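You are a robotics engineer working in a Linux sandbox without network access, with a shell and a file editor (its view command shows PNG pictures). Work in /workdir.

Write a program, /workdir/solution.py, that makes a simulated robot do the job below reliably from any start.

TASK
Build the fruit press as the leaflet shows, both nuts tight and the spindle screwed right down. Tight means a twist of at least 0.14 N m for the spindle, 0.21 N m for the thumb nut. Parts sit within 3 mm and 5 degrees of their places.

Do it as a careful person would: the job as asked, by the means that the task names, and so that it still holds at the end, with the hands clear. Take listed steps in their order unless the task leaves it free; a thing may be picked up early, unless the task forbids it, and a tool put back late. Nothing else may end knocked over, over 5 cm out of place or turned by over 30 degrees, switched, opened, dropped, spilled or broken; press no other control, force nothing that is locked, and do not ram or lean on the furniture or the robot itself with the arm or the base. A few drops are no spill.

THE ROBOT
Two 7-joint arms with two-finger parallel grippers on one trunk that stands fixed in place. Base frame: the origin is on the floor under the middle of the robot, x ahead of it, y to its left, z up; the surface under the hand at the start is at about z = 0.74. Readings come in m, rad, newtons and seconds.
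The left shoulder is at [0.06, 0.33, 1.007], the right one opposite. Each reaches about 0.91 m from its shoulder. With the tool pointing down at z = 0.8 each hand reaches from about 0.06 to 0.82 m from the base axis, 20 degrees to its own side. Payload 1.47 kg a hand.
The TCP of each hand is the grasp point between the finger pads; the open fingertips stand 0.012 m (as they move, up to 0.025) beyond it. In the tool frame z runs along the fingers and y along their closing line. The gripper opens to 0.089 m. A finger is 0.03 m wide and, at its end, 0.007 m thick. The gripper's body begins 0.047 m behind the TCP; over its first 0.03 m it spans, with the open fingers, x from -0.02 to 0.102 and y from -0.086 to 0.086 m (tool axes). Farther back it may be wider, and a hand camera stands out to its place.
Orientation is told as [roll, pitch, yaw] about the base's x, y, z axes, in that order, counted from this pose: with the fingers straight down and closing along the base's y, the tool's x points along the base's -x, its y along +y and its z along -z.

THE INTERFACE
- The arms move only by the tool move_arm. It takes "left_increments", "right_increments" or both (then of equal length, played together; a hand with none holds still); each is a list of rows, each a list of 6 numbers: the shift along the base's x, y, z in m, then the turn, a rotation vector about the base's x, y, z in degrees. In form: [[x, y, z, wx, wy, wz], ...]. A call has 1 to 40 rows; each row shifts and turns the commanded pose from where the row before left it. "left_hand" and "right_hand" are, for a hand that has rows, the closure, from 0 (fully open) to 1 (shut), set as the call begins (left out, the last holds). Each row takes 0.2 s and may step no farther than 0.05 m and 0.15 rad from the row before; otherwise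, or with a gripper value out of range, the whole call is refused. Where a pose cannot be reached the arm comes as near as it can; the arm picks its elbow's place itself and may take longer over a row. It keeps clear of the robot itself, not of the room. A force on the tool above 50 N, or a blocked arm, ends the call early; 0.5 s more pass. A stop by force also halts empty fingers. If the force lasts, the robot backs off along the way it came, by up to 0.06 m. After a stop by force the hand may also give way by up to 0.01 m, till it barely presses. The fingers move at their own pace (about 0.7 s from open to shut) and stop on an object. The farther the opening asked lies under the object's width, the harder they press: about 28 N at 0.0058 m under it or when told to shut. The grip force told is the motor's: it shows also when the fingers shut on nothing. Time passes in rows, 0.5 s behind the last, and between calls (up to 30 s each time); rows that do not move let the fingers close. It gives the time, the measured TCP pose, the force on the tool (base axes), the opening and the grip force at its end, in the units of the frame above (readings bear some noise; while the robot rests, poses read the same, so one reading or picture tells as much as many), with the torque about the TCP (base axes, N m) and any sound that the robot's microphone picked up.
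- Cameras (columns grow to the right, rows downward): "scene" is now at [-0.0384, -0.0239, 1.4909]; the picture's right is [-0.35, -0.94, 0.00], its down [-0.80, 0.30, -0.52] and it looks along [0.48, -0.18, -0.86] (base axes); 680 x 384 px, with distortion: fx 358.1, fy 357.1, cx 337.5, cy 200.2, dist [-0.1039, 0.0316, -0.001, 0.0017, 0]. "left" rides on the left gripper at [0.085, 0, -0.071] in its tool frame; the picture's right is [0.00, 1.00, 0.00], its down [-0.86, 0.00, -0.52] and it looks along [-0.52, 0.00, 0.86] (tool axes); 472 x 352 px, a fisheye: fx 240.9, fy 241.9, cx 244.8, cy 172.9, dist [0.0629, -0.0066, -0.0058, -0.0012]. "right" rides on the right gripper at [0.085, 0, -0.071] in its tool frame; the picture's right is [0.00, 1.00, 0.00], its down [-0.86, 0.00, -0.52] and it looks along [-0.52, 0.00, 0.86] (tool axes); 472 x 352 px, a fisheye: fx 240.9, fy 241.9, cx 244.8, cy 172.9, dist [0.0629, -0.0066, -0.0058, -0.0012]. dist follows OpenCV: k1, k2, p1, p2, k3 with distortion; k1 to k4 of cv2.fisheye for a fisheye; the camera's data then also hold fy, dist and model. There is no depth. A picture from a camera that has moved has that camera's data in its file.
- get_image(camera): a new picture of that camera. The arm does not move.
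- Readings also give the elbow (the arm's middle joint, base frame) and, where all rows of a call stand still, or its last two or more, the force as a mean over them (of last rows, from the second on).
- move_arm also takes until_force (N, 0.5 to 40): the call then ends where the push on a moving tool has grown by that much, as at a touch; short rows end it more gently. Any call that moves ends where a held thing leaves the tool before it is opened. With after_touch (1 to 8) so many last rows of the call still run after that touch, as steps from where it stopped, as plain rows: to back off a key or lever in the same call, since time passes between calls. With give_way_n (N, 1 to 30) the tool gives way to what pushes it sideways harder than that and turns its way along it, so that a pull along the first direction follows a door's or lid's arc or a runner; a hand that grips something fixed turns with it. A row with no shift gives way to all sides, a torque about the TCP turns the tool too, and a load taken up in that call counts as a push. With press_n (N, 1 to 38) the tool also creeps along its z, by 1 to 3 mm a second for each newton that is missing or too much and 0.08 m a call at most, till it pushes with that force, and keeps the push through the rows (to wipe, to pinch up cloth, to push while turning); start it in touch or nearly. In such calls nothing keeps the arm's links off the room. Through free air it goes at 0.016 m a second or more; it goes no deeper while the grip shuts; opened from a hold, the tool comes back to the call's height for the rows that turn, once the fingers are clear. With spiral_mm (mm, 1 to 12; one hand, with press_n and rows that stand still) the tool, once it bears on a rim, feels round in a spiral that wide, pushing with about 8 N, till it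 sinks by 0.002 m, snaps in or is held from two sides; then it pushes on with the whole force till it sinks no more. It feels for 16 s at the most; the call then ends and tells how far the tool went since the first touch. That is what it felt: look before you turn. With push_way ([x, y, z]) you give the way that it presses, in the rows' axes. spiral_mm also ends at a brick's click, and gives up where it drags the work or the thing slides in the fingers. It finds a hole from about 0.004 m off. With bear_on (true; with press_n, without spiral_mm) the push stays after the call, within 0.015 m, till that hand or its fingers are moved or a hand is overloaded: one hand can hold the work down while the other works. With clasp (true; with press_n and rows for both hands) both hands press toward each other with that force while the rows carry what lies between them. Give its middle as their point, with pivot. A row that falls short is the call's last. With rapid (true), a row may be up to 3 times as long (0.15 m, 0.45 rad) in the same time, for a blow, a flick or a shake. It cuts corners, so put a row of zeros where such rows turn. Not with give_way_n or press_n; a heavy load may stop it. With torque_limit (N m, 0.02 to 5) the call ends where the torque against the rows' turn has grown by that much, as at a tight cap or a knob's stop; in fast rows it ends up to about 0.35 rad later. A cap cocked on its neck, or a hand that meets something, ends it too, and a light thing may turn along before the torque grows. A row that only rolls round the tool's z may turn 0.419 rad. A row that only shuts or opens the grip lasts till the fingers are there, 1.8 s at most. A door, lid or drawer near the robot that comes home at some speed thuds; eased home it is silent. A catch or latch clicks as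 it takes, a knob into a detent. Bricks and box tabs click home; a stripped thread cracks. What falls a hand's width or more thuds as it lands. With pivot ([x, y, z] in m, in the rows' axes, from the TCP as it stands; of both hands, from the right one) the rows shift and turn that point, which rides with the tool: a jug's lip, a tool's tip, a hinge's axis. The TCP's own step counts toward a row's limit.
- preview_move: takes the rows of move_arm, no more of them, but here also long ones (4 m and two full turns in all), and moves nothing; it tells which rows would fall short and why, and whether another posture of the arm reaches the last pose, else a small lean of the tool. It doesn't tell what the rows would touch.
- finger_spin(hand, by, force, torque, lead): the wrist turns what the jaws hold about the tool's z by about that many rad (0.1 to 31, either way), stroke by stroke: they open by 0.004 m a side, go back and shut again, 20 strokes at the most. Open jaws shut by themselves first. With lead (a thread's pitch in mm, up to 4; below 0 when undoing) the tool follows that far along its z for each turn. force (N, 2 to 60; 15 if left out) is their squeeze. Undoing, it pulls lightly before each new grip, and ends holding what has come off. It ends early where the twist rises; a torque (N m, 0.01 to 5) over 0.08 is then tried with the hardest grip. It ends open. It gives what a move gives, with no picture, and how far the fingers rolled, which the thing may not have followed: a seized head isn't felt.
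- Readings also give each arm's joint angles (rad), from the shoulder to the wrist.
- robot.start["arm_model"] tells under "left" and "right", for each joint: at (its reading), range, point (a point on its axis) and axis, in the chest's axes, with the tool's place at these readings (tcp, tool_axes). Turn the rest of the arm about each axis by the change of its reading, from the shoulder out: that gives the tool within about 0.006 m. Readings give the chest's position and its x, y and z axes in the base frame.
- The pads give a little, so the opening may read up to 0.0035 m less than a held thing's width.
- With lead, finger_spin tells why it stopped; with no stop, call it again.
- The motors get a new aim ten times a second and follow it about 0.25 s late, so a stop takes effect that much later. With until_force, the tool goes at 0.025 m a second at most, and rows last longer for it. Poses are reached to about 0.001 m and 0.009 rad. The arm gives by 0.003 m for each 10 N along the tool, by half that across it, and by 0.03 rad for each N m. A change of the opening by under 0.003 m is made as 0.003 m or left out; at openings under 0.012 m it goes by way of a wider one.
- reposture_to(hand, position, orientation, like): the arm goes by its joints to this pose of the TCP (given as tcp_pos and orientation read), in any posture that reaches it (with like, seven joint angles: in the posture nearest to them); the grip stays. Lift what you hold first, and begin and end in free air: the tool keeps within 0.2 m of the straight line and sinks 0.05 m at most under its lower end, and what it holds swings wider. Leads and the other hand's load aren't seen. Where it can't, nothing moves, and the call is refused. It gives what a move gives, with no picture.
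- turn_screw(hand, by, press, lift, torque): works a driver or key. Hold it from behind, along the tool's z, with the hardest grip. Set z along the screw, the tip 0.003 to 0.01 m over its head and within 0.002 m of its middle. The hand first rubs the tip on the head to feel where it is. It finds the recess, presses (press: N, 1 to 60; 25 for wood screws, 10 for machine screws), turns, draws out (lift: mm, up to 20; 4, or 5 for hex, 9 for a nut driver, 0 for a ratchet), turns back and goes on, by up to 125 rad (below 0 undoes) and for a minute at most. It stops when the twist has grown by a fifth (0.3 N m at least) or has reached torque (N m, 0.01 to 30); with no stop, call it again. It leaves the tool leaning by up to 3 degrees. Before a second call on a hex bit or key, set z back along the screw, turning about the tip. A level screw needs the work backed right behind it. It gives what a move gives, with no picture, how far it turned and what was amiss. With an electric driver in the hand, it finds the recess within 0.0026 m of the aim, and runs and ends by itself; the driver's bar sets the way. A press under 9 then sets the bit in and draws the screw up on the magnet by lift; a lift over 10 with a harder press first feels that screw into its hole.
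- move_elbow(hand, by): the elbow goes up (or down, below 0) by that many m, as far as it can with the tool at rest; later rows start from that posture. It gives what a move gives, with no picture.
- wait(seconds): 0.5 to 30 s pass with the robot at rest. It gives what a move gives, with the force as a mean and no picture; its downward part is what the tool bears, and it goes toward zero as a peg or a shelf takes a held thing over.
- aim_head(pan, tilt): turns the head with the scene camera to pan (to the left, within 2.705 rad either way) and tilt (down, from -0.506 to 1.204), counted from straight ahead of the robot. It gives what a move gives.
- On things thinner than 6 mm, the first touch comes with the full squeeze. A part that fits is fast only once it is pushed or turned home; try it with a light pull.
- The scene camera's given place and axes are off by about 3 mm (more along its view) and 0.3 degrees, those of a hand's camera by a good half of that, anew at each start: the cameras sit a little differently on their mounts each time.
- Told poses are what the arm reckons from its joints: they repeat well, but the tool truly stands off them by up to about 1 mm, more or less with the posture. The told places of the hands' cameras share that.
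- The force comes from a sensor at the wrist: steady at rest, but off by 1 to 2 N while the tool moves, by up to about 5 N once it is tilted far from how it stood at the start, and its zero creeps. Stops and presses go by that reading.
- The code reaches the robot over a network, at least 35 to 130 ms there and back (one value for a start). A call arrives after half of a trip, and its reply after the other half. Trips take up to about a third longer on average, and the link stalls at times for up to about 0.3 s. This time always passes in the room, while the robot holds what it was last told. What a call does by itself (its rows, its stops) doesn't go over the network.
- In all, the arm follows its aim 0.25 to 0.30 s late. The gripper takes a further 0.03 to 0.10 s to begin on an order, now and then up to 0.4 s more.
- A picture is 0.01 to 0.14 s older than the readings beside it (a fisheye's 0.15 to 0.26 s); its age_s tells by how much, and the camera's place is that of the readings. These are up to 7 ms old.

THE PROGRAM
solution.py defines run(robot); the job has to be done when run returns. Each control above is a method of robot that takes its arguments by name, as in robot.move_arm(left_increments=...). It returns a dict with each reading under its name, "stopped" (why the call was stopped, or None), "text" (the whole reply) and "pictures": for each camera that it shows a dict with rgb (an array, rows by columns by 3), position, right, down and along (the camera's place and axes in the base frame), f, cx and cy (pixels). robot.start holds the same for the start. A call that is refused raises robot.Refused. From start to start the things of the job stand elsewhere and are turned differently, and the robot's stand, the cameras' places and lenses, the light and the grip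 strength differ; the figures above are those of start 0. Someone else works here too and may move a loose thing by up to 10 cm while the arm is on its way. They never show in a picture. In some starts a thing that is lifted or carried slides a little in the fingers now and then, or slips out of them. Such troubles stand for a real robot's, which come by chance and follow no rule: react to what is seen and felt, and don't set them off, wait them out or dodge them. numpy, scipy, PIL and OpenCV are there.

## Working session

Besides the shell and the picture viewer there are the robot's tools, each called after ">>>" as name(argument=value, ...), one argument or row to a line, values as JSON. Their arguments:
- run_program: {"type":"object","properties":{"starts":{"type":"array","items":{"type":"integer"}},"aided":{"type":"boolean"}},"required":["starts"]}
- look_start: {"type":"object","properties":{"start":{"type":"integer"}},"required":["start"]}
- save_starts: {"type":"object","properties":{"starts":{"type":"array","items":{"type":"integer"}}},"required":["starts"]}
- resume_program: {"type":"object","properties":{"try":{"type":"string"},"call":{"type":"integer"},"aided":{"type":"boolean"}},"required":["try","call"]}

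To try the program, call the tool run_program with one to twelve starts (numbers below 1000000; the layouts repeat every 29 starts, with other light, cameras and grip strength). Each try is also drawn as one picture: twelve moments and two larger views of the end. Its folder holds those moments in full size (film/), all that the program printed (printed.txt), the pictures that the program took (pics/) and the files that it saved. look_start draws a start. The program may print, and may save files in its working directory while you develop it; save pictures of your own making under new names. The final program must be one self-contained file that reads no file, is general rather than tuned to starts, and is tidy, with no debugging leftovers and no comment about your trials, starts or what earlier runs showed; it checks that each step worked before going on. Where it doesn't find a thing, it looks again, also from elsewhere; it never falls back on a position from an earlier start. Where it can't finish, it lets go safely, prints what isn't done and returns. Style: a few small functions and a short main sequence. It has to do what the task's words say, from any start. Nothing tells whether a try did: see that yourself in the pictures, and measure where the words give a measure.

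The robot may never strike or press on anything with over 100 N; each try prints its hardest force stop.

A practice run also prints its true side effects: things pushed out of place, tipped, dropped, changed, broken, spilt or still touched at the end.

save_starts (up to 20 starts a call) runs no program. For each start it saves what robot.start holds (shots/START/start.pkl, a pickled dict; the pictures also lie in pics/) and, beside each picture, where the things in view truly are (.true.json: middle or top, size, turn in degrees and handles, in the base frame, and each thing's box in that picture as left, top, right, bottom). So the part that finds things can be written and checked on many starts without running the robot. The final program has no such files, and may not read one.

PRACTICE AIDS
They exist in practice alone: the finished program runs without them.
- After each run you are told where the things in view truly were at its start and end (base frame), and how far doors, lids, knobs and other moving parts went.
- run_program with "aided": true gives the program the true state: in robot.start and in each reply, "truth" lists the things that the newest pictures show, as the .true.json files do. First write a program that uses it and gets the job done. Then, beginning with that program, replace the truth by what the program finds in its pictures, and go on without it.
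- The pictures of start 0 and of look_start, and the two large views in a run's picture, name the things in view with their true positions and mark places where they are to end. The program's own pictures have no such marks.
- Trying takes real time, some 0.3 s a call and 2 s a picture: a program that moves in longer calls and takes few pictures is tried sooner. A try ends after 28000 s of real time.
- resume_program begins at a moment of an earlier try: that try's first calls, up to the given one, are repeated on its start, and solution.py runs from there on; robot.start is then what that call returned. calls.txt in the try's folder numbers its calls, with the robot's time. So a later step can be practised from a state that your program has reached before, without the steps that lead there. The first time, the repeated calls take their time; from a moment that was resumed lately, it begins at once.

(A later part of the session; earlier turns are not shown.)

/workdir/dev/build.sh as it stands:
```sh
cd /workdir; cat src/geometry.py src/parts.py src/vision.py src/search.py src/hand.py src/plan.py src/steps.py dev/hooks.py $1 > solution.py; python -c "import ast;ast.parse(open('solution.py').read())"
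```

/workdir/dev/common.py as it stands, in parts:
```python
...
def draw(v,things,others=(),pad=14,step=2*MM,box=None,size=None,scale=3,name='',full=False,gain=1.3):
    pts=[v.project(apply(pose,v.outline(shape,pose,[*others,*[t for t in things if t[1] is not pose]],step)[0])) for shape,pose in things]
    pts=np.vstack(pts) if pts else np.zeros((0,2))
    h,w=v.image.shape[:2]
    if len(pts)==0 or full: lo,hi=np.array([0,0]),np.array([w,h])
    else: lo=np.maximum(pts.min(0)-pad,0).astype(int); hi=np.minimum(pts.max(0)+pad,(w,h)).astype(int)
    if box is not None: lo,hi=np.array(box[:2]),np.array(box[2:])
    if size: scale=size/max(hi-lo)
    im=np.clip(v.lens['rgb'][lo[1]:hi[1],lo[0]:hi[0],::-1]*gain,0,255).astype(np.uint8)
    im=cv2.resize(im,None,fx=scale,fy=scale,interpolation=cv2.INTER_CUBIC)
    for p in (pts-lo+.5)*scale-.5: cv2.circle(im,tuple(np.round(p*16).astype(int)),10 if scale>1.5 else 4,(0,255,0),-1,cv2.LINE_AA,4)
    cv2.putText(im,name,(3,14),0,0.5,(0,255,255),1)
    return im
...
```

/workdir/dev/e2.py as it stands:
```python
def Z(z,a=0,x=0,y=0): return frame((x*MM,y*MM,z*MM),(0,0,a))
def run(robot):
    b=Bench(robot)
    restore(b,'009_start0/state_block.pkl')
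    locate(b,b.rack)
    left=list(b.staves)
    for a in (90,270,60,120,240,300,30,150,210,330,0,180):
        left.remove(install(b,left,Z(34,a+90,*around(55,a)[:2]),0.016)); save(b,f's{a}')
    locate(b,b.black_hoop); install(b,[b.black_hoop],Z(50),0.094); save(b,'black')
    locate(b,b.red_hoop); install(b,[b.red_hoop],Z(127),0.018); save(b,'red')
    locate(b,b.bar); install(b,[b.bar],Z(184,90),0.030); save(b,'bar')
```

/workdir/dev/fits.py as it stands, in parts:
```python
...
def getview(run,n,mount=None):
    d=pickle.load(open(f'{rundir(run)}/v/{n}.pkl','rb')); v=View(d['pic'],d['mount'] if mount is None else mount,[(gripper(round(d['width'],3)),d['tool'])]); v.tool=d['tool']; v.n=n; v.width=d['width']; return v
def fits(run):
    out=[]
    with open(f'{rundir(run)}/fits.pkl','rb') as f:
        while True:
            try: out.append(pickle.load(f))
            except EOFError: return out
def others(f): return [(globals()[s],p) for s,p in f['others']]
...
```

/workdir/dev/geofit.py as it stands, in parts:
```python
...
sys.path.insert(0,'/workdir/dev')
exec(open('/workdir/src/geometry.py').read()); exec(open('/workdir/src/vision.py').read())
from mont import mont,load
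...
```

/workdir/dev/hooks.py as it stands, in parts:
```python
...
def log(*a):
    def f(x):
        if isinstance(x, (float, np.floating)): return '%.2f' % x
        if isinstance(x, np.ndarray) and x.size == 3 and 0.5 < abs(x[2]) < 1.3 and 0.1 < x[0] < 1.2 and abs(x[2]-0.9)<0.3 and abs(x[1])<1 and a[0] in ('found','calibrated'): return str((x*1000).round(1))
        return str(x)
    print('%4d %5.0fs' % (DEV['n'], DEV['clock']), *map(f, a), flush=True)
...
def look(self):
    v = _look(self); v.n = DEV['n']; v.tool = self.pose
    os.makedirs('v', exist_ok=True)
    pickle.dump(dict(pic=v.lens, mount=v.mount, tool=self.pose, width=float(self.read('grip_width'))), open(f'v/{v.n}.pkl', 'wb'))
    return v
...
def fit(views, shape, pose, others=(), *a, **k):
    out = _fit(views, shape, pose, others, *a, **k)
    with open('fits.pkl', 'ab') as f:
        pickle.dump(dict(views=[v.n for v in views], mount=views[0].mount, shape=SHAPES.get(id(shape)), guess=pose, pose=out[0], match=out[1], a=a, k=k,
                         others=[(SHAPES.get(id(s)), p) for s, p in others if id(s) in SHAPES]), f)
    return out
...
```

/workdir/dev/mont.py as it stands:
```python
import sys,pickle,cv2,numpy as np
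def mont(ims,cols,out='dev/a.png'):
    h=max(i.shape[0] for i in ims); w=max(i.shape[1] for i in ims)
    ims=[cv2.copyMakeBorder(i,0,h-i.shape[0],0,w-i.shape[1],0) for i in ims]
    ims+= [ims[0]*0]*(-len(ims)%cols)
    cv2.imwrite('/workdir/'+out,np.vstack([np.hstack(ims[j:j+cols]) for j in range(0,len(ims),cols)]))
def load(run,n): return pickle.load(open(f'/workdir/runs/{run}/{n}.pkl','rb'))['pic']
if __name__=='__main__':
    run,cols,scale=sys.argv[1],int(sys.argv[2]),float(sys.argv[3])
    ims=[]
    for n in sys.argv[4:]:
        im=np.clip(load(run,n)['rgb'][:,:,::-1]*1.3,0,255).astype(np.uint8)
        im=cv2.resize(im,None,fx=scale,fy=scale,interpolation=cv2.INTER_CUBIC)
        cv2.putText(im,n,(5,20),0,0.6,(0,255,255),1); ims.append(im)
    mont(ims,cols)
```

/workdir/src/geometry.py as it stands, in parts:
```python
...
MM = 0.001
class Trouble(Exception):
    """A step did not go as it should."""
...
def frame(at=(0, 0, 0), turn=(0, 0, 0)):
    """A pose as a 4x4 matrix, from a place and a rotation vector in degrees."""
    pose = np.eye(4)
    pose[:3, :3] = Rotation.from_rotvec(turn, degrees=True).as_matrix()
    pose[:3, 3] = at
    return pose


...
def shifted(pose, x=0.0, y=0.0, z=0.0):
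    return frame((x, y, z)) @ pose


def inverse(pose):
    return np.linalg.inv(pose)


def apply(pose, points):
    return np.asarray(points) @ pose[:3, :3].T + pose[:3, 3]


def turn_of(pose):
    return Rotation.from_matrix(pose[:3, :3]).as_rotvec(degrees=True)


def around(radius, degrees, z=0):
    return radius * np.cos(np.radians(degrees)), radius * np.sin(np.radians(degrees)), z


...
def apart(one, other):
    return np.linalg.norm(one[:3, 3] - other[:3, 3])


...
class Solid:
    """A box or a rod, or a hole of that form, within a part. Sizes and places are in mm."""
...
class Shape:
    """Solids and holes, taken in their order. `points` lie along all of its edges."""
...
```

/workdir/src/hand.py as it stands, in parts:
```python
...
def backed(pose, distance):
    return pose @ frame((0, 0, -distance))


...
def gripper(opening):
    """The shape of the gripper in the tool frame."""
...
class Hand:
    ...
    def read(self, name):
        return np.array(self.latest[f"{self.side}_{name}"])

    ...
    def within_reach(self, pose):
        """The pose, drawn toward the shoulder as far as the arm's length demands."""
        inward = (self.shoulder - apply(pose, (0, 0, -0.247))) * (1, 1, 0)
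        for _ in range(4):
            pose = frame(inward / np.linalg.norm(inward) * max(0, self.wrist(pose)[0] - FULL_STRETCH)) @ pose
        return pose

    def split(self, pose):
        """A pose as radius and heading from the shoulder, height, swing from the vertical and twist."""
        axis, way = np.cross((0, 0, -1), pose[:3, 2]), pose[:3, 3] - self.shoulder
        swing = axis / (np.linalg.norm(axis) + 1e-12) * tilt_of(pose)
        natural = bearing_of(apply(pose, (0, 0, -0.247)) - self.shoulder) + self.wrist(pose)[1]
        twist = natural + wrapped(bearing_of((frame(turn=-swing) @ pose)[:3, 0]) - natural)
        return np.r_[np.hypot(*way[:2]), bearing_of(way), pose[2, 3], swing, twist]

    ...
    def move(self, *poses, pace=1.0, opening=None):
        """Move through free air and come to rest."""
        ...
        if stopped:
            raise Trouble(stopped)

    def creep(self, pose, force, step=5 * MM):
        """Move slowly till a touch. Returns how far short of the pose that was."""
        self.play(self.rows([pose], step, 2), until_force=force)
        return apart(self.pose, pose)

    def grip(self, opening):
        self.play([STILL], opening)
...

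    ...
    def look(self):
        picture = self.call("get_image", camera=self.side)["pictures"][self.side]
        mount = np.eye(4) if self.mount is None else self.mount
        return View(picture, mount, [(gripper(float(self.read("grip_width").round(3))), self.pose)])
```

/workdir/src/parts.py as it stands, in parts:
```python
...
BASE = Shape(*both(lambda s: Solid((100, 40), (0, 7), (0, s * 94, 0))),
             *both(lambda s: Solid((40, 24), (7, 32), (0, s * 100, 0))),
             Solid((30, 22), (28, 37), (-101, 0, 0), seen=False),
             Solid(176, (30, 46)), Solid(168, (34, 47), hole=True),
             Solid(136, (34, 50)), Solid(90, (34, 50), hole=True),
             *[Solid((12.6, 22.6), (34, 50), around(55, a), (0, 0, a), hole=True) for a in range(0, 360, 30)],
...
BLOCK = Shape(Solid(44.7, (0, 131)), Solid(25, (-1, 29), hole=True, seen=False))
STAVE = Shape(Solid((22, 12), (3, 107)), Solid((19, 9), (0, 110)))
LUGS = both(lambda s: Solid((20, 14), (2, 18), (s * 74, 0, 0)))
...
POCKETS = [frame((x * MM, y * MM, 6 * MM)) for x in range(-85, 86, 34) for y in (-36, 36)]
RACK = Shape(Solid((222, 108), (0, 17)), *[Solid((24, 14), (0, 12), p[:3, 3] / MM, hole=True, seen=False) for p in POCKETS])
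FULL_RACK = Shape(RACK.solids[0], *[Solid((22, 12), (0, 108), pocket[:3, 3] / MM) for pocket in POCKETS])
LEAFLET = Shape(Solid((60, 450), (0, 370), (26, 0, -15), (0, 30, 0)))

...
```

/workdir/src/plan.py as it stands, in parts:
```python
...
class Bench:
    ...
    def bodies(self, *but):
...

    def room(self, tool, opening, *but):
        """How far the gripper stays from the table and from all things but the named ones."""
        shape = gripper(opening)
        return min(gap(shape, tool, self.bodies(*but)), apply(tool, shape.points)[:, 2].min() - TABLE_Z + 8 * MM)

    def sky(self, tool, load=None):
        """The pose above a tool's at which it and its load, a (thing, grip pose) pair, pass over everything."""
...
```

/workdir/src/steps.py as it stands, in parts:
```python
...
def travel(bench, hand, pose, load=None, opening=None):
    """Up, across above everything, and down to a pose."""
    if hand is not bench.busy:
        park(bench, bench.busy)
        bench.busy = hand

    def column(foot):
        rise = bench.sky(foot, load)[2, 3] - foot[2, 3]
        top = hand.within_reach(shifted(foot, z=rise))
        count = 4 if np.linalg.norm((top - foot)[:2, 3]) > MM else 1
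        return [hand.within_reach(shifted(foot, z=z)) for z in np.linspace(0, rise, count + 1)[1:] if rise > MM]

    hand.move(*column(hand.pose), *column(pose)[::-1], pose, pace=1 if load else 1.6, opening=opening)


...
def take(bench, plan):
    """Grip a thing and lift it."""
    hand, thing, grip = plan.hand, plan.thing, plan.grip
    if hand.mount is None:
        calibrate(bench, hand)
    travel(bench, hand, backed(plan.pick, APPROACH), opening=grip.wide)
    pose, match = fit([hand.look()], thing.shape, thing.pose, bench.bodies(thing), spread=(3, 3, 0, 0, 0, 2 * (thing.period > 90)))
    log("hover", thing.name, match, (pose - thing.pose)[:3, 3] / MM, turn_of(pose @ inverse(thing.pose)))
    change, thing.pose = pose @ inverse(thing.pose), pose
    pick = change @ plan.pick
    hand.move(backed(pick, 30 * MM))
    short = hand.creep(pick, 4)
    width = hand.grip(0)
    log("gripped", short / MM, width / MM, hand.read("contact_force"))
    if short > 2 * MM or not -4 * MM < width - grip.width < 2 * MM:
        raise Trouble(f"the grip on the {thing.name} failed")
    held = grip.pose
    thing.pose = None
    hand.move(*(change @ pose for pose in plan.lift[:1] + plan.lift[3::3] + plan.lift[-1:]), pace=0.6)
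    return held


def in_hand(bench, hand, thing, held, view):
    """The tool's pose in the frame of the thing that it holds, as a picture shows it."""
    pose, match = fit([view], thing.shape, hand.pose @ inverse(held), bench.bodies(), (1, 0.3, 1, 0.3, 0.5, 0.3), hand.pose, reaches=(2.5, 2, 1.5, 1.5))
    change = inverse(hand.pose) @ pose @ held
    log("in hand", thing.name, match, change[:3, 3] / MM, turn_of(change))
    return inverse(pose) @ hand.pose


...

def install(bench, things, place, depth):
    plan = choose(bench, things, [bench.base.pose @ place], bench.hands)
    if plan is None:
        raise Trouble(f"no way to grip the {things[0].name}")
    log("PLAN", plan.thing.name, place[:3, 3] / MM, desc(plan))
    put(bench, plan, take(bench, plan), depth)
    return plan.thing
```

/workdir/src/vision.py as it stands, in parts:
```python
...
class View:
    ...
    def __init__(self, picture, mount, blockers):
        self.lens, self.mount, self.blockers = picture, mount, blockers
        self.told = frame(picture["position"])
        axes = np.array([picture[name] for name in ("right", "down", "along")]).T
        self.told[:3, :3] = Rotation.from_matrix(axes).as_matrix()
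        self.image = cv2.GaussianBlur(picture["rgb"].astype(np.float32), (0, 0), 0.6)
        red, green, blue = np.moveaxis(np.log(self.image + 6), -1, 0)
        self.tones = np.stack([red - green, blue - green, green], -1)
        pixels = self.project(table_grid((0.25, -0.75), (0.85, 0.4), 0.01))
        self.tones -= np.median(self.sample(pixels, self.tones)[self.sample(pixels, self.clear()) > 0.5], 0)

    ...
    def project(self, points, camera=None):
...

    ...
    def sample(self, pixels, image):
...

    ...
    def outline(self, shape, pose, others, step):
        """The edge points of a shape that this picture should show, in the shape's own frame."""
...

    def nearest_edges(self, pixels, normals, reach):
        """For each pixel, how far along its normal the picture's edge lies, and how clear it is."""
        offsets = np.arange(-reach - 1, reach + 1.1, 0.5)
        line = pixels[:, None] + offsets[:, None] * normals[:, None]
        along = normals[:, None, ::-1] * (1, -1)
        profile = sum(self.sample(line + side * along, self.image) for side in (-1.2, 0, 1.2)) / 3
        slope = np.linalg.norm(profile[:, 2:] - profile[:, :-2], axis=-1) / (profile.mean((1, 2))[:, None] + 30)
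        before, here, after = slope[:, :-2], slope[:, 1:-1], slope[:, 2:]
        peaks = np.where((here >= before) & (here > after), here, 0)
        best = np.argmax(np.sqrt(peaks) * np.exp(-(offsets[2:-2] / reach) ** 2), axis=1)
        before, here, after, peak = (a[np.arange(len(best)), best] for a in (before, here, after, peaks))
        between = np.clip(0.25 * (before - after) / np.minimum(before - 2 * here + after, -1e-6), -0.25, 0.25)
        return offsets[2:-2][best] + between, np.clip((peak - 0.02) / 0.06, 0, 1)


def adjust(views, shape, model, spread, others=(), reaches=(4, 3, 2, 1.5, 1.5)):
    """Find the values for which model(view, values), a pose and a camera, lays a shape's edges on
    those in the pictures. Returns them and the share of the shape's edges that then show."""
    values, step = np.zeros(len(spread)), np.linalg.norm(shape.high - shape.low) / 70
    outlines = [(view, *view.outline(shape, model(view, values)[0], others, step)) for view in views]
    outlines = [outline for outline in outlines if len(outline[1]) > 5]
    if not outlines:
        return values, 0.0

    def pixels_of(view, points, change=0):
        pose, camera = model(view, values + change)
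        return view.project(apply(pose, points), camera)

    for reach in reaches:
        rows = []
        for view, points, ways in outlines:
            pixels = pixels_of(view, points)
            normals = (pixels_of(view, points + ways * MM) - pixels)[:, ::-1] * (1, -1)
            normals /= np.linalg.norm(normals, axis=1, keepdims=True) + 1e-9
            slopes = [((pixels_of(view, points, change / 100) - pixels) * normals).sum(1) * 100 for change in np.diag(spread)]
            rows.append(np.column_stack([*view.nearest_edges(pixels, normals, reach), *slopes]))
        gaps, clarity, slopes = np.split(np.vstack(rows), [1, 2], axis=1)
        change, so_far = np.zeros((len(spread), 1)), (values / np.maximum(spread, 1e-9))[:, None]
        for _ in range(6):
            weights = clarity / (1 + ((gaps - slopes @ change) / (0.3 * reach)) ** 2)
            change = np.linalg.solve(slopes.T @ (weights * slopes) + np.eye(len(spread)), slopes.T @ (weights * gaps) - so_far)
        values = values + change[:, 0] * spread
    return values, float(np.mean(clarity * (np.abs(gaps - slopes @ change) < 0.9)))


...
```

View /workdir/dev/a.png

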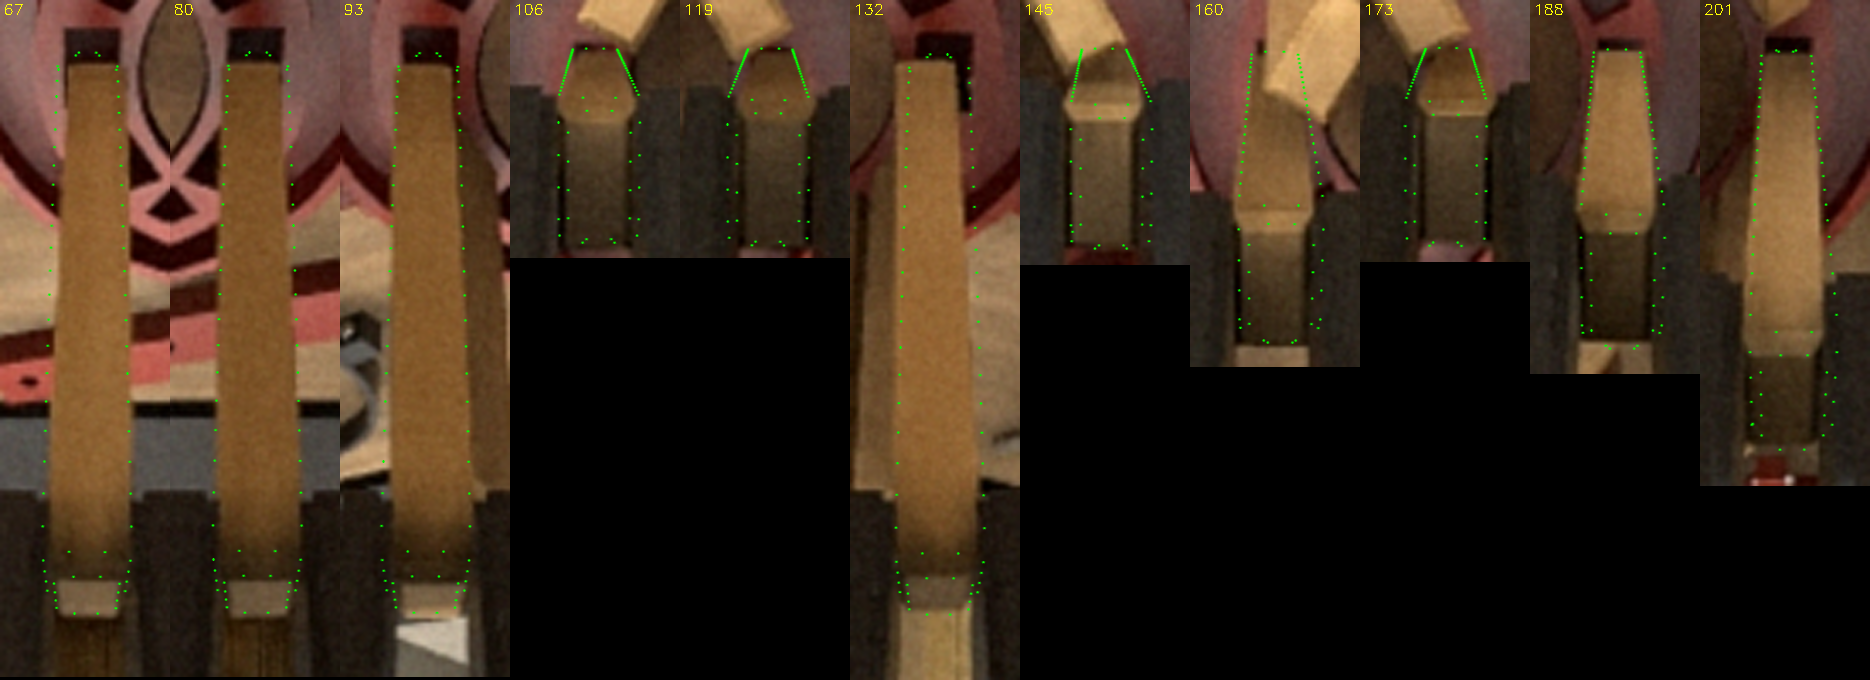

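```bash
cd /workdir; python - <<'E'
s=open('/workdir/src/vision.py').read()
s=s.replace('''        self.image = cv2.GaussianBlur(picture["rgb"].astype(np.float32), (0, 0), 0.6)
''','''        self.image = cv2.GaussianBlur(picture["rgb"].astype(np.float32), (0, 0), 0.6)
        self.images = [self.image]
''')
s=s.replace('''        """For each pixel, how far along its normal the picture's edge lies, and how clear it is."""''','''        """For each pixel, how far along its normal an edge lies in all images, and how clear it is."""''')
s=s.replace('''        profile = sum(self.sample(line + side * along, self.image) for side in (-1.2, 0, 1.2)) / 3
        slope = np.linalg.norm(profile[:, 2:] - profile[:, :-2], axis=-1) / (profile.mean((1, 2))[:, None] + 30)
''','''        profile = np.mean([[self.sample(line + side * along, image) for image in self.images] for side in (-1.2, 0, 1.2)], 0)
        slope = (np.linalg.norm(profile[:, :, 2:] - profile[:, :, :-2], axis=-1) / (profile.mean((2, 3))[..., None] + 30)).min(0)
''')
s=s.replace('''            normals = (pixels_of(view, points + ways * MM) - pixels)[:, ::-1] * (1, -1)
            normals /= np.linalg.norm(normals, axis=1, keepdims=True) + 1e-9
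''','''            normals = (pixels_of(view, points + ways * step) - pixels)[:, ::-1] * (1, -1)
            spacing = np.linalg.norm(normals, axis=1, keepdims=True) + 1e-9
            normals /= spacing
''')
s=s.replace('''rows.append(np.column_stack([*view.nearest_edges(pixels, normals, reach), *slopes]))
        gaps, clarity, slopes = np.split(np.vstack(rows), [1, 2], axis=1)''','''rows.append(np.column_stack([*view.nearest_edges(pixels, normals, reach), np.minimum(spacing / 2, 1), *slopes]))
        gaps, clarity, share, slopes = np.split(np.vstack(rows), [1, 2, 3], axis=1)''')
s=s.replace("weights = clarity / (1 +","weights = 2 * share * clarity / (1 +")
s=s.replace("return values, float(np.mean(clarity * (np.abs(gaps - slopes @ change) < 0.9)))","return values, float(np.average(clarity * (np.abs(gaps - slopes @ change) < 0.9), weights=share))")
open('/workdir/src/vision.py','w').write(s)

s=open('/workdir/src/hand.py').read()
s=s.replace('''gripper(float(self.read("grip_width").round(3)))''','''gripper(round(max(0, self.read("grip_width") - 1.5 * MM), 3))''')
s=s.replace('''    def creep(self''','''    def line_up(self, pose, point):
        """Move to a pose so closely that a point, which rides with the tool there, is in its place."""
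        for _ in range(4):
            self.move(pose)
            if np.linalg.norm((apply(self.pose @ inverse(pose), point) - point)[:2]) < 0.3 * MM:
                return

    def creep(self''')
open('/workdir/src/hand.py','w').write(s)

s=open('/workdir/src/parts.py').read()
a=s.index("RACK = Shape(Solid((222"); b=s.index("LEAFLET =")
s=s[:a]+'''RACK = Shape(Solid((222, 108), (0, 17)), *[Solid((23, 13), (0, 11), p[:3, 3] / MM, hole=True) for p in POCKETS])
'''+s[b:]
open('/workdir/src/parts.py','w').write(s)

s=open('/workdir/src/plan.py').read()
s=s.replace('''    def room(self''','''    def racked(self):
        """The staves that stand in the rack."""
        return [stave for stave in self.staves if stave.pose is not None
                and any(apart(stave.pose, self.rack.pose @ pocket) < 5 * MM for pocket in POCKETS)]

    def loaded_rack(self):
        places = [(inverse(self.rack.pose) @ stave.pose)[:3, 3] / MM for stave in self.racked()]
        return Shape(*RACK.solids, *[Solid(*sizes, at) for at in places for sizes in STAVE_SIZES])

    def room(self''')
open('/workdir/src/plan.py','w').write(s)
s=open('/workdir/src/parts.py').read()
s=s.replace("STAVE = Shape(Solid((22, 12), (3, 107)), Solid((19, 9), (0, 110)))","STAVE_SIZES = ((22, 12), (3, 107)), ((19, 9), (0, 110))\nSTAVE = Shape(*[Solid(*sizes) for sizes in STAVE_SIZES])")
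s=s.replace("LEAFLET =","FULL_RACK = Shape(*RACK.solids, *[Solid(*sizes, p[:3, 3] / MM) for p in POCKETS for sizes in STAVE_SIZES])\nLEAFLET =")
open('/workdir/src/parts.py','w').write(s)

s=open('/workdir/src/steps.py').read()
s=s.replace('''    pose, match = fit([hand.look()], thing.shape, thing.pose, bench.bodies(thing), spread=(3, 3, 0, 0, 0, 2 * (thing.period > 90)))
''','''    view, planned, racked = hand.look(), thing.pose, bench.racked()
    if thing in racked:
        pose, match = fit([view], bench.loaded_rack(), bench.rack.pose, bench.bodies(bench.rack, *racked), (3, 3, 0, 0, 0, 0.5), reaches=(6, 4, 3, 2, 1.5))
        log("rack", match, (pose - bench.rack.pose)[:3, 3] / MM, turn_of(pose @ inverse(bench.rack.pose)))
        for carried in (*racked, bench.rack):
            carried.pose = pose @ inverse(bench.rack.pose) @ carried.pose
        pose, match = fit([view], thing.shape, thing.pose, bench.bodies(thing), (0.5, 0.5, 0, 0, 0, 0.3), reaches=(1.5, 1.5))
    else:
        pose, match = fit([view], thing.shape, thing.pose, bench.bodies(thing), spread=(3, 3, 0, 0, 0, 2 * (thing.period > 90)))
''')
s=s.replace("change, thing.pose = pose @ inverse(thing.pose), pose","change, thing.pose = pose @ inverse(planned), pose")
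s=s.replace("    hand.move(backed(pick, 30 * MM))\n","    hand.line_up(backed(pick, 20 * MM), pick[:3, 3])\n")
a=s.index("def in_hand"); b=s.index("def install")
s=s[:a]+'''def in_hand(bench, hand, thing, held):
    """The tool's pose in the frame of the thing that it holds, from the edges that stay when the hand moves."""
    first = hand.look()
    hand.move(hand.within_reach(hand.pose @ frame((5 * MM, 5 * MM, -5 * MM))))
    view = hand.look()
    view.images.append(first.image)
    pose, match = fit([view], thing.shape, hand.pose @ inverse(held), (), (1.5, 0.7, 1, 1, 1.5, 0.5), hand.pose, reaches=(5, 4, 3, 2, 1.5, 1.5))
    change = inverse(hand.pose) @ pose @ held
    log("in hand", thing.name, match, change[:3, 3] / MM, turn_of(change), "foot", (inverse(hand.pose) @ pose - inverse(held))[:3, 3] / MM)
    return inverse(pose) @ hand.pose


PROBES = [(0, 0), *(around(2 * MM, a)[:2] for a in (0, 180, 90, 270)), *(around(3.2 * MM, a)[:2] for a in range(45, 360, 90))]


def put(bench, plan, held, depth):
    hand, thing, base = plan.hand, plan.thing, bench.base
    travel(bench, hand, hand.within_reach(bench.sky(plan.goal @ held, (thing, held))), (thing, held))
    held = in_hand(bench, hand, thing, held)
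    travel(bench, hand, shifted(plan.goal @ held, z=depth + 8 * MM), (thing, held))
    seen, match = fit([hand.look()], BASE, base.pose, [*bench.bodies(base), (thing.shape, hand.pose @ inverse(held))], (2, 2, 0.5, 0, 0, 0.3))
    log("base", match, (seen - base.pose)[:3, 3] / MM, turn_of(seen @ inverse(base.pose)))
    for probe in PROBES:
        place = seen @ inverse(base.pose) @ plan.goal @ frame((*probe, 0))
        goal = place @ held
        hand.line_up(shifted(goal, z=depth + 4 * MM), place[:3, 3] + (0, 0, depth + 4 * MM))
        hand.creep(shifted(goal, z=-4 * MM), 4, 3 * MM)
        short = (hand.pose - goal)[2, 3]
        log("touch", np.array(probe) / MM, (hand.pose - goal)[:3, 3] / MM, hand.read("contact_force"), hand.read("moment"), hand.read("elbow"))
        if 2.5 * MM < short < depth - 2 * MM:
            hand.look()
            hand.creep(shifted(hand.pose, z=-short - 6 * MM), 10, 3 * MM)
            short = (hand.pose - goal)[2, 3]
            log("push", (hand.pose - goal)[:3, 3] / MM, hand.read("contact_force"), hand.read("moment"))
        if short < 2.5 * MM:
            break
        hand.look()
        hand.move(shifted(hand.pose, z=depth + 4 * MM - short))
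    else:
        raise Trouble("does not go in")
    hand.grip(plan.grip.loose)
    thing.pose = plan.goal
    hand.move(hand.within_reach(shifted(hand.pose, z=0.05)))
    pose, match = fit([hand.look()], thing.shape, thing.pose, bench.bodies(thing), (3, 3, 3, 2, 2, 3))
    log("placed", match, (pose - thing.pose)[:3, 3] / MM, turn_of(pose @ inverse(thing.pose)))


'''+s[b:]
s=s.replace('''    hand.move(*column(hand.pose), *column(pose)[::-1], pose, pace=1 if load else 1.6, opening=opening)''','''    above = np.linalg.norm((pose - hand.pose)[:2, 3]) < 0.02 and load
    hand.move(*([] if above else column(hand.pose)), *column(pose)[::-1], pose, pace=1 if load else 1.6, opening=opening)''')
open('/workdir/src/steps.py','w').write(s)
s=open('/workdir/dev/hooks.py').read()
s=s.replace("mount=views[0].mount, shape","mount=views[0].mount, nimg=len(views[0].images), shape")
open('/workdir/dev/hooks.py','w').write(s)
E
sh dev/build.sh dev/e2.py
```

```text
(no output)
```

>>> resume_program(
  try="009_start0",
  call=57,
)

```text
start 0: the program crashed; ended at 216 s after 98 calls; force stops 0; side effects: tq stave6 is still touched; picture: runs/011_start0/film.png
truly, at the start (base frame, m): stave middle [0.476, 0.187, 0.801], turned -78.0 degrees; stave middle [0.554, 0.168, 0.801], turned -78.0 degrees; stave middle [0.497, 0.087, 0.801], turned -78.0 degrees; stave middle [0.568, 0.101, 0.801], turned -78.0 degrees; stave middle [0.54, 0.234, 0.801], turned -78.0 degrees; stave middle [0.49, 0.12, 0.801], turned -78.0 degrees; stave middle [0.574, 0.068, 0.801], turned -78.0 degrees; stave middle [0.504, 0.053, 0.801], turned -78.0 degrees; stave middle [0.547, 0.201, 0.801], turned -78.0 degrees; stave middle [0.47, 0.22, 0.801], turned -78.0 degrees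; stave middle [0.561, 0.135, 0.801], turned -78.0 degrees; stave middle [0.483, 0.153, 0.801], turned -78.0 degrees; black hoop middle [0.301, 0.11, 0.749], turned -82.0 degrees; red top hoop middle [0.475, -0.402, 0.75], turned -84.0 degrees; pressing plate middle [0.332, -0.646, 0.761], turned -139.0 degrees; pressing block middle [0.476, -0.551, 0.806], turned 106.0 degrees
truly, at the end (base frame, m): stave middle [0.476, 0.187, 0.801], turned -78.0 degrees; stave middle [0.554, 0.168, 0.801], turned -78.0 degrees; stave middle [0.497, 0.087, 0.801], turned -78.0 degrees; stave middle [0.567, 0.101, 0.801], turned -78.0 degrees; stave middle [0.54, 0.234, 0.801], turned -78.0 degrees; stave middle [0.49, 0.12, 0.801], turned -78.0 degrees; stave middle [0.411, -0.178, 0.847], turned 1.0 degrees; stave middle [0.415, -0.065, 0.829], turned -179.0 degrees; stave middle [0.547, 0.201, 0.801], turned -78.0 degrees; stave middle [0.469, 0.22, 0.801], turned -78.0 degrees; stave middle [0.561, 0.134, 0.801], turned -78.0 degrees; stave middle [0.483, 0.153, 0.801], turned -78.0 degrees; black hoop middle [0.301, 0.11, 0.749], turned -82.0 degrees; red top hoop middle [0.475, -0.402, 0.75], turned -84.0 degrees; pressing plate middle [0.416, -0.12, 0.795], turned -108.0 degrees; pressing block middle [0.416, -0.12, 0.854], turned 136.0 degrees
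  61   116s hover stave 0.64 [-0.12  0.47  0.  ] [0.   0.   0.01]
  67   123s gripped 0.40 12.00 [0.1 0.  0. ]
  72   132s in hand stave 0.86 [-0.93 -0.19 -0.35] [-0.72 -0.5   0.28] foot [-1.95  1.51  0.11]
  74   134s base 0.81 [ 0.57 -0.09  0.33] [ 0.    0.   -0.13]
  79   141s touch [0. 0.] [ 0.45 -0.24  0.49] [ 0.  -0.1  0. ] [ 0.02 -0.02 -0.01] [ 0.22 -0.3   1.26]
  82   143s placed 0.93 [ 1.35 -0.59 -0.59] [-0.08 -0.95  0.48]
  82   143s SAVED s90
  82   143s PLAN stave [ -0. -55.  34.] r x-3 lean30 tw-106/-22 st0.53
  84   147s rack 0.67 [-1.31  0.    0.  ] [0.   0.   0.21]
  84   147s hover stave 0.71 [ 0.3  -0.87  0.  ] [0.   0.   0.06]
  90   154s gripped 0.76 12.00 [-0.2 -0.4  0.1]
  95   162s in hand stave 0.84 [-1.34  0.24 -0.76] [0.3  1.3  0.12] foot [ 1.24 -0.24 -2.03]
  97   164s base 0.83 [-0.38 -0.17  0.22] [ 0.    0.   -0.08]
 102   170s touch [0. 0.] [ 0.06  0.42 19.48] [ 0.2 -0.4 -0.4] [ 0.06  0.02 -0.04] [ 0.18 -0.32  1.28]
 109   176s touch [2. 0.] [-0.44  0.41 19.18] [ 0.  -0.2 -0.2] [ 0.03 -0.02 -0.01] [ 0.18 -0.32  1.28]
 116   182s touch [-2.  0.] [-0.14 -0.18 19.08] [ 0.  -0.3 -0.3] [ 0.04 -0.01 -0.02] [ 0.18 -0.32  1.28]
 123   189s touch [0. 2.] [ 0.17 -0.28 18.88] [ 0.3 -0.3 -0.3] [ 0.04  0.02 -0.03] [ 0.18 -0.32  1.28]
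 130   195s touch [-0. -2.] [-0.15 -0.18 19.28] [ 0.1 -0.3 -0.2] [ 0.04 -0.01 -0.03] [ 0.18 -0.32  1.28]
 134   198s touch [2.26 2.26] [-0.49  0.24 18.58] [ 0.1 -0.4 -0.3] [ 0.06 -0.01 -0.03] [ 0.18 -0.32  1.28]
 141   204s touch [-2.26  2.26] [-0.47 -0.34 18.58] [ 0.  -0.5  0.2] [ 0.04 -0.01 -0.03] [ 0.18 -0.32  1.28]
 148   211s touch [-2.26 -2.26] [ 0.31  0.29 19.08] [ 0.1 -0.4 -0.2] [ 0.05  0.   -0.03] [ 0.18 -0.32  1.28]
 153   215s touch [ 2.26 -2.26] [ 0.69 -0.03 18.78] [-0.1 -0.1 -0.1] [ 0.05 -0.01 -0.02] [ 0.18 -0.32  1.28]
Traceback (most recent call last):
  File "solution.py", line 934, in run
    left.remove(install(b,left,Z(34,a+90,*around(55,a)[:2]),0.016)); save(b,f's{a}')
                ~~~~~~~^^^^^^^^^^^^^^^^^^^^^^^^^^^^^^^^^^^^^^^^^^^
  File "solution.py", line 875, in install
    put(bench, plan, take(bench, plan), depth)
    ~~~^^^^^^^^^^^^^^^^^^^^^^^^^^^^^^^^^^^^^^^
  File "solution.py", line 862, in put
    raise Trouble("does not go in")
<run_path>.Trouble: does not go in
```

```bash
cd /workdir; cat > /tmp/a.py <<'E'
import sys; sys.path.insert(0,'/workdir/dev')
from fits import *
F=fits('011'); ims=[]
for n0,n in ((70,72),(93,95)):
    f=[g for g in F if g['views']==[n]][0]
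    v=getview('011',n); px=v.project(apply(f['guess'],[(0,0,0),(0,0,.11)]))
    for k in (0,1):
        box=np.r_[px[k]-22,px[k]+22].astype(int)
        ims+=[draw(getview('011',n0),[],box=box,size=300,name=str(n0),gain=2),draw(v,[(STAVE,f['guess'])],box=box,size=300,name='%d nominal'%n,gain=2),draw(v,[(STAVE,f['pose'])],box=box,size=300,name='fit',gain=2)]
for n in (97,103,110,117,124,131):
    ims.append(draw(getview('011',n),[],box=(215,20,285,90),size=300,name=str(n),gain=2))
mont(ims,6)
E
python /tmp/a.py
```

```text
(no output)
```

View /workdir/dev/a.png

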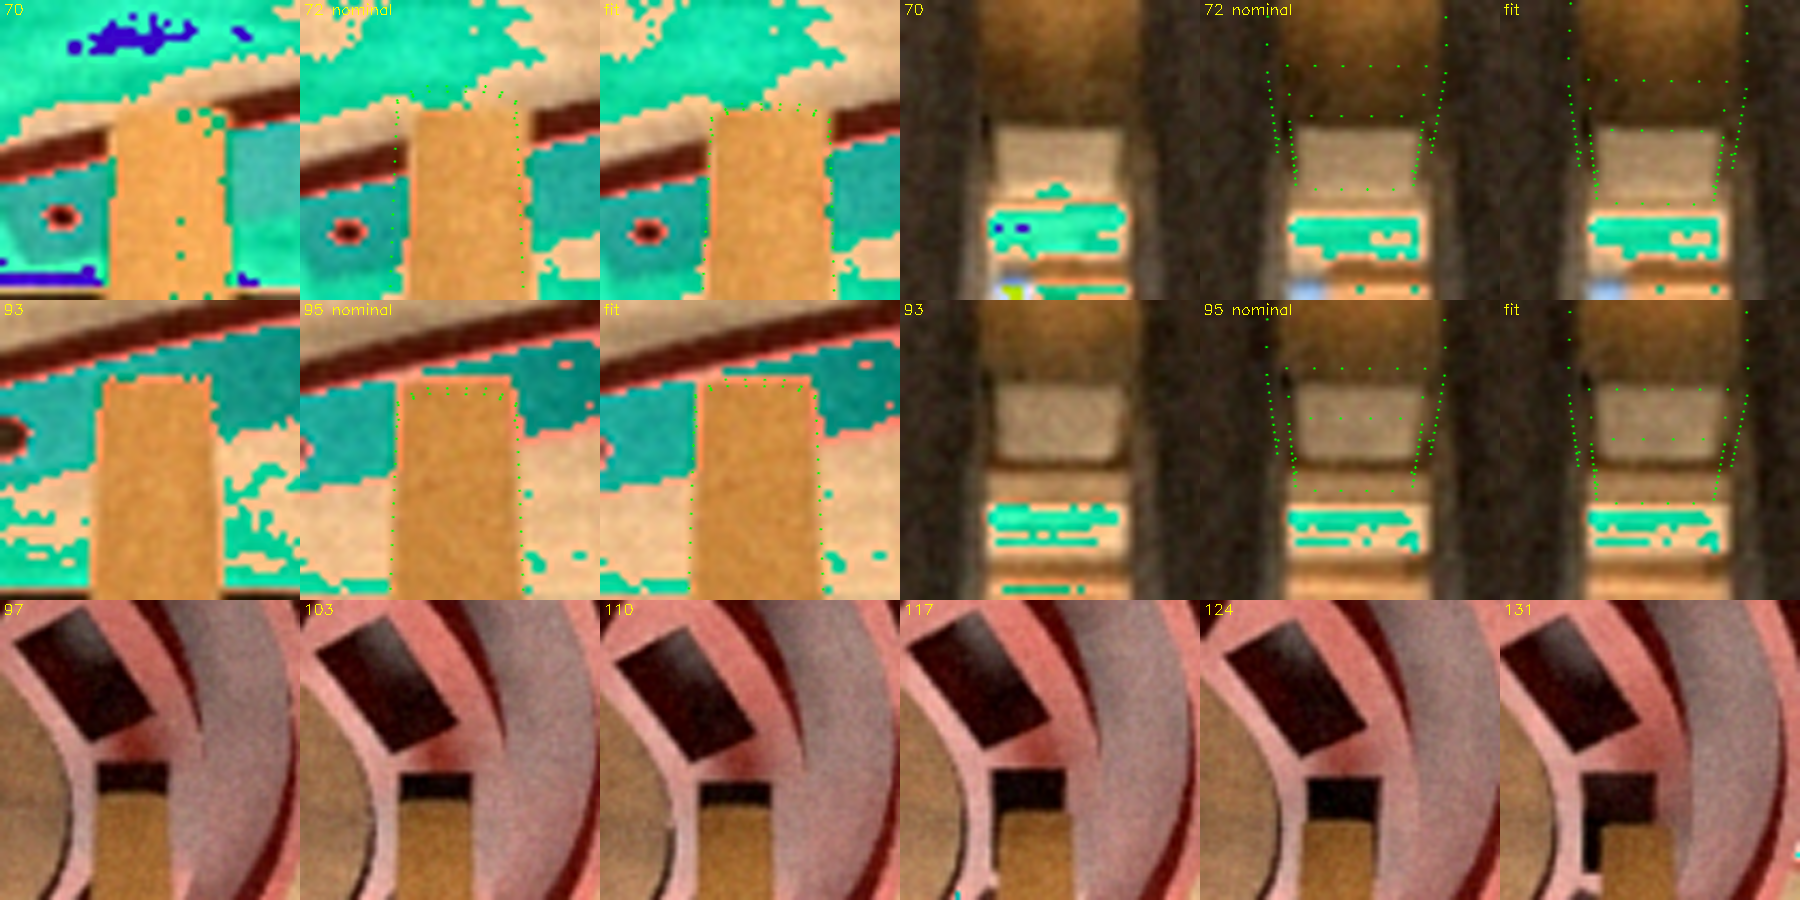

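```bash
cd /workdir; sed -i 's/::-1\]\*gain,0,255/::-1]*float(gain),0,255/' dev/common.py; python - <<'E'
s=open('/workdir/src/vision.py').read()
a=s.index("def adjust(")
s=s[:a]+'''def adjust(views, shape, model, spread, others, start, reaches):
    """Find the values for which model(view, values), a pose and a camera, lays a shape's edges on
    those in the pictures. Returns them and how well the edges that fix them show, from 0 to 1."""
    values, step = np.array(start, float), np.linalg.norm(shape.high - shape.low) / 70
    outlines = [(view, *view.outline(shape, model(view, values)[0], others, step)) for view in views]
    outlines = [outline for outline in outlines if len(outline[1]) > 5]
    if not outlines:
        return values, 0.0

    def pixels_of(view, points, change=0):
        pose, camera = model(view, values + change)
        return view.project(apply(pose, points), camera)

    for reach in reaches:
        rows = []
        for view, points, ways in outlines:
            pixels = pixels_of(view, points)
            normals = (pixels_of(view, points + ways * step) - pixels)[:, ::-1] * (1, -1)
            spacing = np.linalg.norm(normals, axis=1, keepdims=True) + 1e-9
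            normals /= spacing
            slopes = [((pixels_of(view, points, change / 100) - pixels) * normals).sum(1) * 100 for change in np.diag(spread)]
            rows.append(np.column_stack([*view.nearest_edges(pixels, normals, reach), np.minimum(spacing, 2), *slopes]))
        gaps, clarity, share, slopes = np.split(np.vstack(rows), [1, 2, 3], axis=1)
        change, so_far, prior = np.zeros((len(spread), 1)), (values / np.maximum(spread, 1e-9))[:, None], np.eye(len(spread))
        for _ in range(6):
            weighted = slopes * share * clarity / (1 + ((gaps - slopes @ change) / (0.3 * reach)) ** 2)
            change = np.linalg.solve(weighted.T @ slopes + prior, weighted.T @ gaps - so_far)
        values = values + change[:, 0] * spread
    leverage = (share * slopes @ np.linalg.inv(slopes.T @ (share * slopes) + prior) * slopes).sum(1, keepdims=True)
    return values, float(np.average(clarity * np.exp(-(gaps - slopes @ change) ** 2), weights=leverage))


def nudged(pose, values, pivot):
    """A pose shifted (mm) and turned (degrees) in the axes of a pivot."""
    return pivot @ frame(values[:3] * MM, values[3:6]) @ inverse(pivot) @ pose


def fit(views, shape, pose, others, spread, pivot=(0, 0, 0), starts=((0,) * 6,), reaches=(4, 3, 2, 1.5, 1.5)):
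    """The pose near the given one that matches the pictures best, and how well it does. `spread` tells how
    far it may be off along and about its own axes, through the pivot."""
    pivot = pose @ frame(pivot)
    tries = [adjust(views, shape, lambda view, v: (nudged(pose, v, pivot), view.pose), spread, others, start, reaches)
             for start in starts]
    values, match = max(tries, key=lambda found: found[1] - 0.01 * np.linalg.norm(found[0] / np.maximum(spread, 1e-9)))
    return nudged(pose, values, pivot), match
'''
open('/workdir/src/vision.py','w').write(s)
E
cat > /tmp/a.py <<'E'
import sys; sys.path.insert(0,'/workdir/dev')
from fits import *
ims=[]
def go(run,n,n0=None):
    F=fits(run); f=[g for g in F if g['views']==[n] and g['shape']=='STAVE'][0]
    v=getview(run,n); v.blockers=[(gripper(0.010),v.tool)]
    if n0: v.images.append(getview(run,n0).image)
    t=time.time()
    oth=others(f)
    starts=[(0,0,z,0,p,0) for z in (0,-2.5,-5) for p in (0,-2,2)]
    pose,m=fit([v],STAVE,f['guess'],oth,(0.7,0.5,3,1,1.5,0.5),(0,0,.104),starts,(3,2,1.5,1.5))
    d=inverse(f['guess'])@pose
    print(run,n,'%.2f'%m,'top',((apply(d,(0,0,.104))-(0,0,.104))*1000).round(2),'foot',(d[:3,3]*1000).round(2),turn_of(d).round(2),'%.1fs'%(time.time()-t))
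    px=v.project(apply(f['guess'],[(0,0,0),(0,0,.11)])); c=px.mean(0)
    box=np.r_[c[0]-22,px[:,1].min()-25,c[0]+22,px[:,1].max()+25].clip(0).astype(int)
    ims.append(draw(v,[(STAVE,pose)],oth,scale=3.3,box=box,name=str(n),step=3*MM))
go('011',72,70); go('011',95,93)
for n in (67,80,93,106,119,132,145,160,173,188,201): go('010',n)
mont(ims,13)
E
python /tmp/a.py
```

```text
011 72 0.68 top [-0.23 -0.08  1.11] foot [-1.62 -1.47  1.13] [-0.77  0.77 -0.1 ] 0.1s
011 95 0.78 top [-0.46 -0.22 -2.76] foot [-0.73  0.15 -2.76] [0.2  0.15 0.12] 0.1s
010 67 0.74 top [-1.17 -0.33  0.28] foot [-2.27 -2.19  0.31] [-1.02  0.61  0.18] 0.2s
010 80 0.75 top [-0.88 -0.31  0.46] foot [-1.78  1.61  0.48] [1.05 0.49 0.02] 0.2s
010 93 0.74 top [-0.77 -0.88 -0.14] foot [-3.02  1.26 -0.09] [ 1.18  1.24 -0.16] 0.2s
010 106 0.78 top [-1.52  0.43 -0.61] foot [ 1.68 -0.83 -0.56] [-0.69 -1.76 -0.07] 0.2s
010 119 0.63 top [-0.34 -0.44  2.75] foot [ 0.8  -1.35  2.76] [-0.5  -0.63 -0.14] 0.2s
010 132 0.72 top [-0.96  0.38 -0.6 ] foot [-1.85  2.69 -0.57] [ 1.27  0.49 -0.04] 0.2s
010 145 0.75 top [0.44 0.73 3.66] foot [ 1.91 -0.21  3.68] [-0.52 -0.81  0.1 ] 0.2s
010 160 0.85 top [-0.97  1.12 -0.02] foot [-0.93 -0.92 -0.  ] [-1.12 -0.01  0.28] 0.2s
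010 173 0.68 top [ 0.8  -0.66  2.72] foot [3.89 0.58 2.78] [ 0.69 -1.7  -0.1 ] 0.2s
010 188 0.77 top [-0.26  0.48 -1.45] foot [-0.75 -0.85 -1.44] [-0.73  0.27  0.36] 0.2s
010 201 0.73 top [ 0.    0.95 -0.65] foot [ 3.42  0.25 -0.59] [-0.39 -1.88  0.39] 0.2s
```

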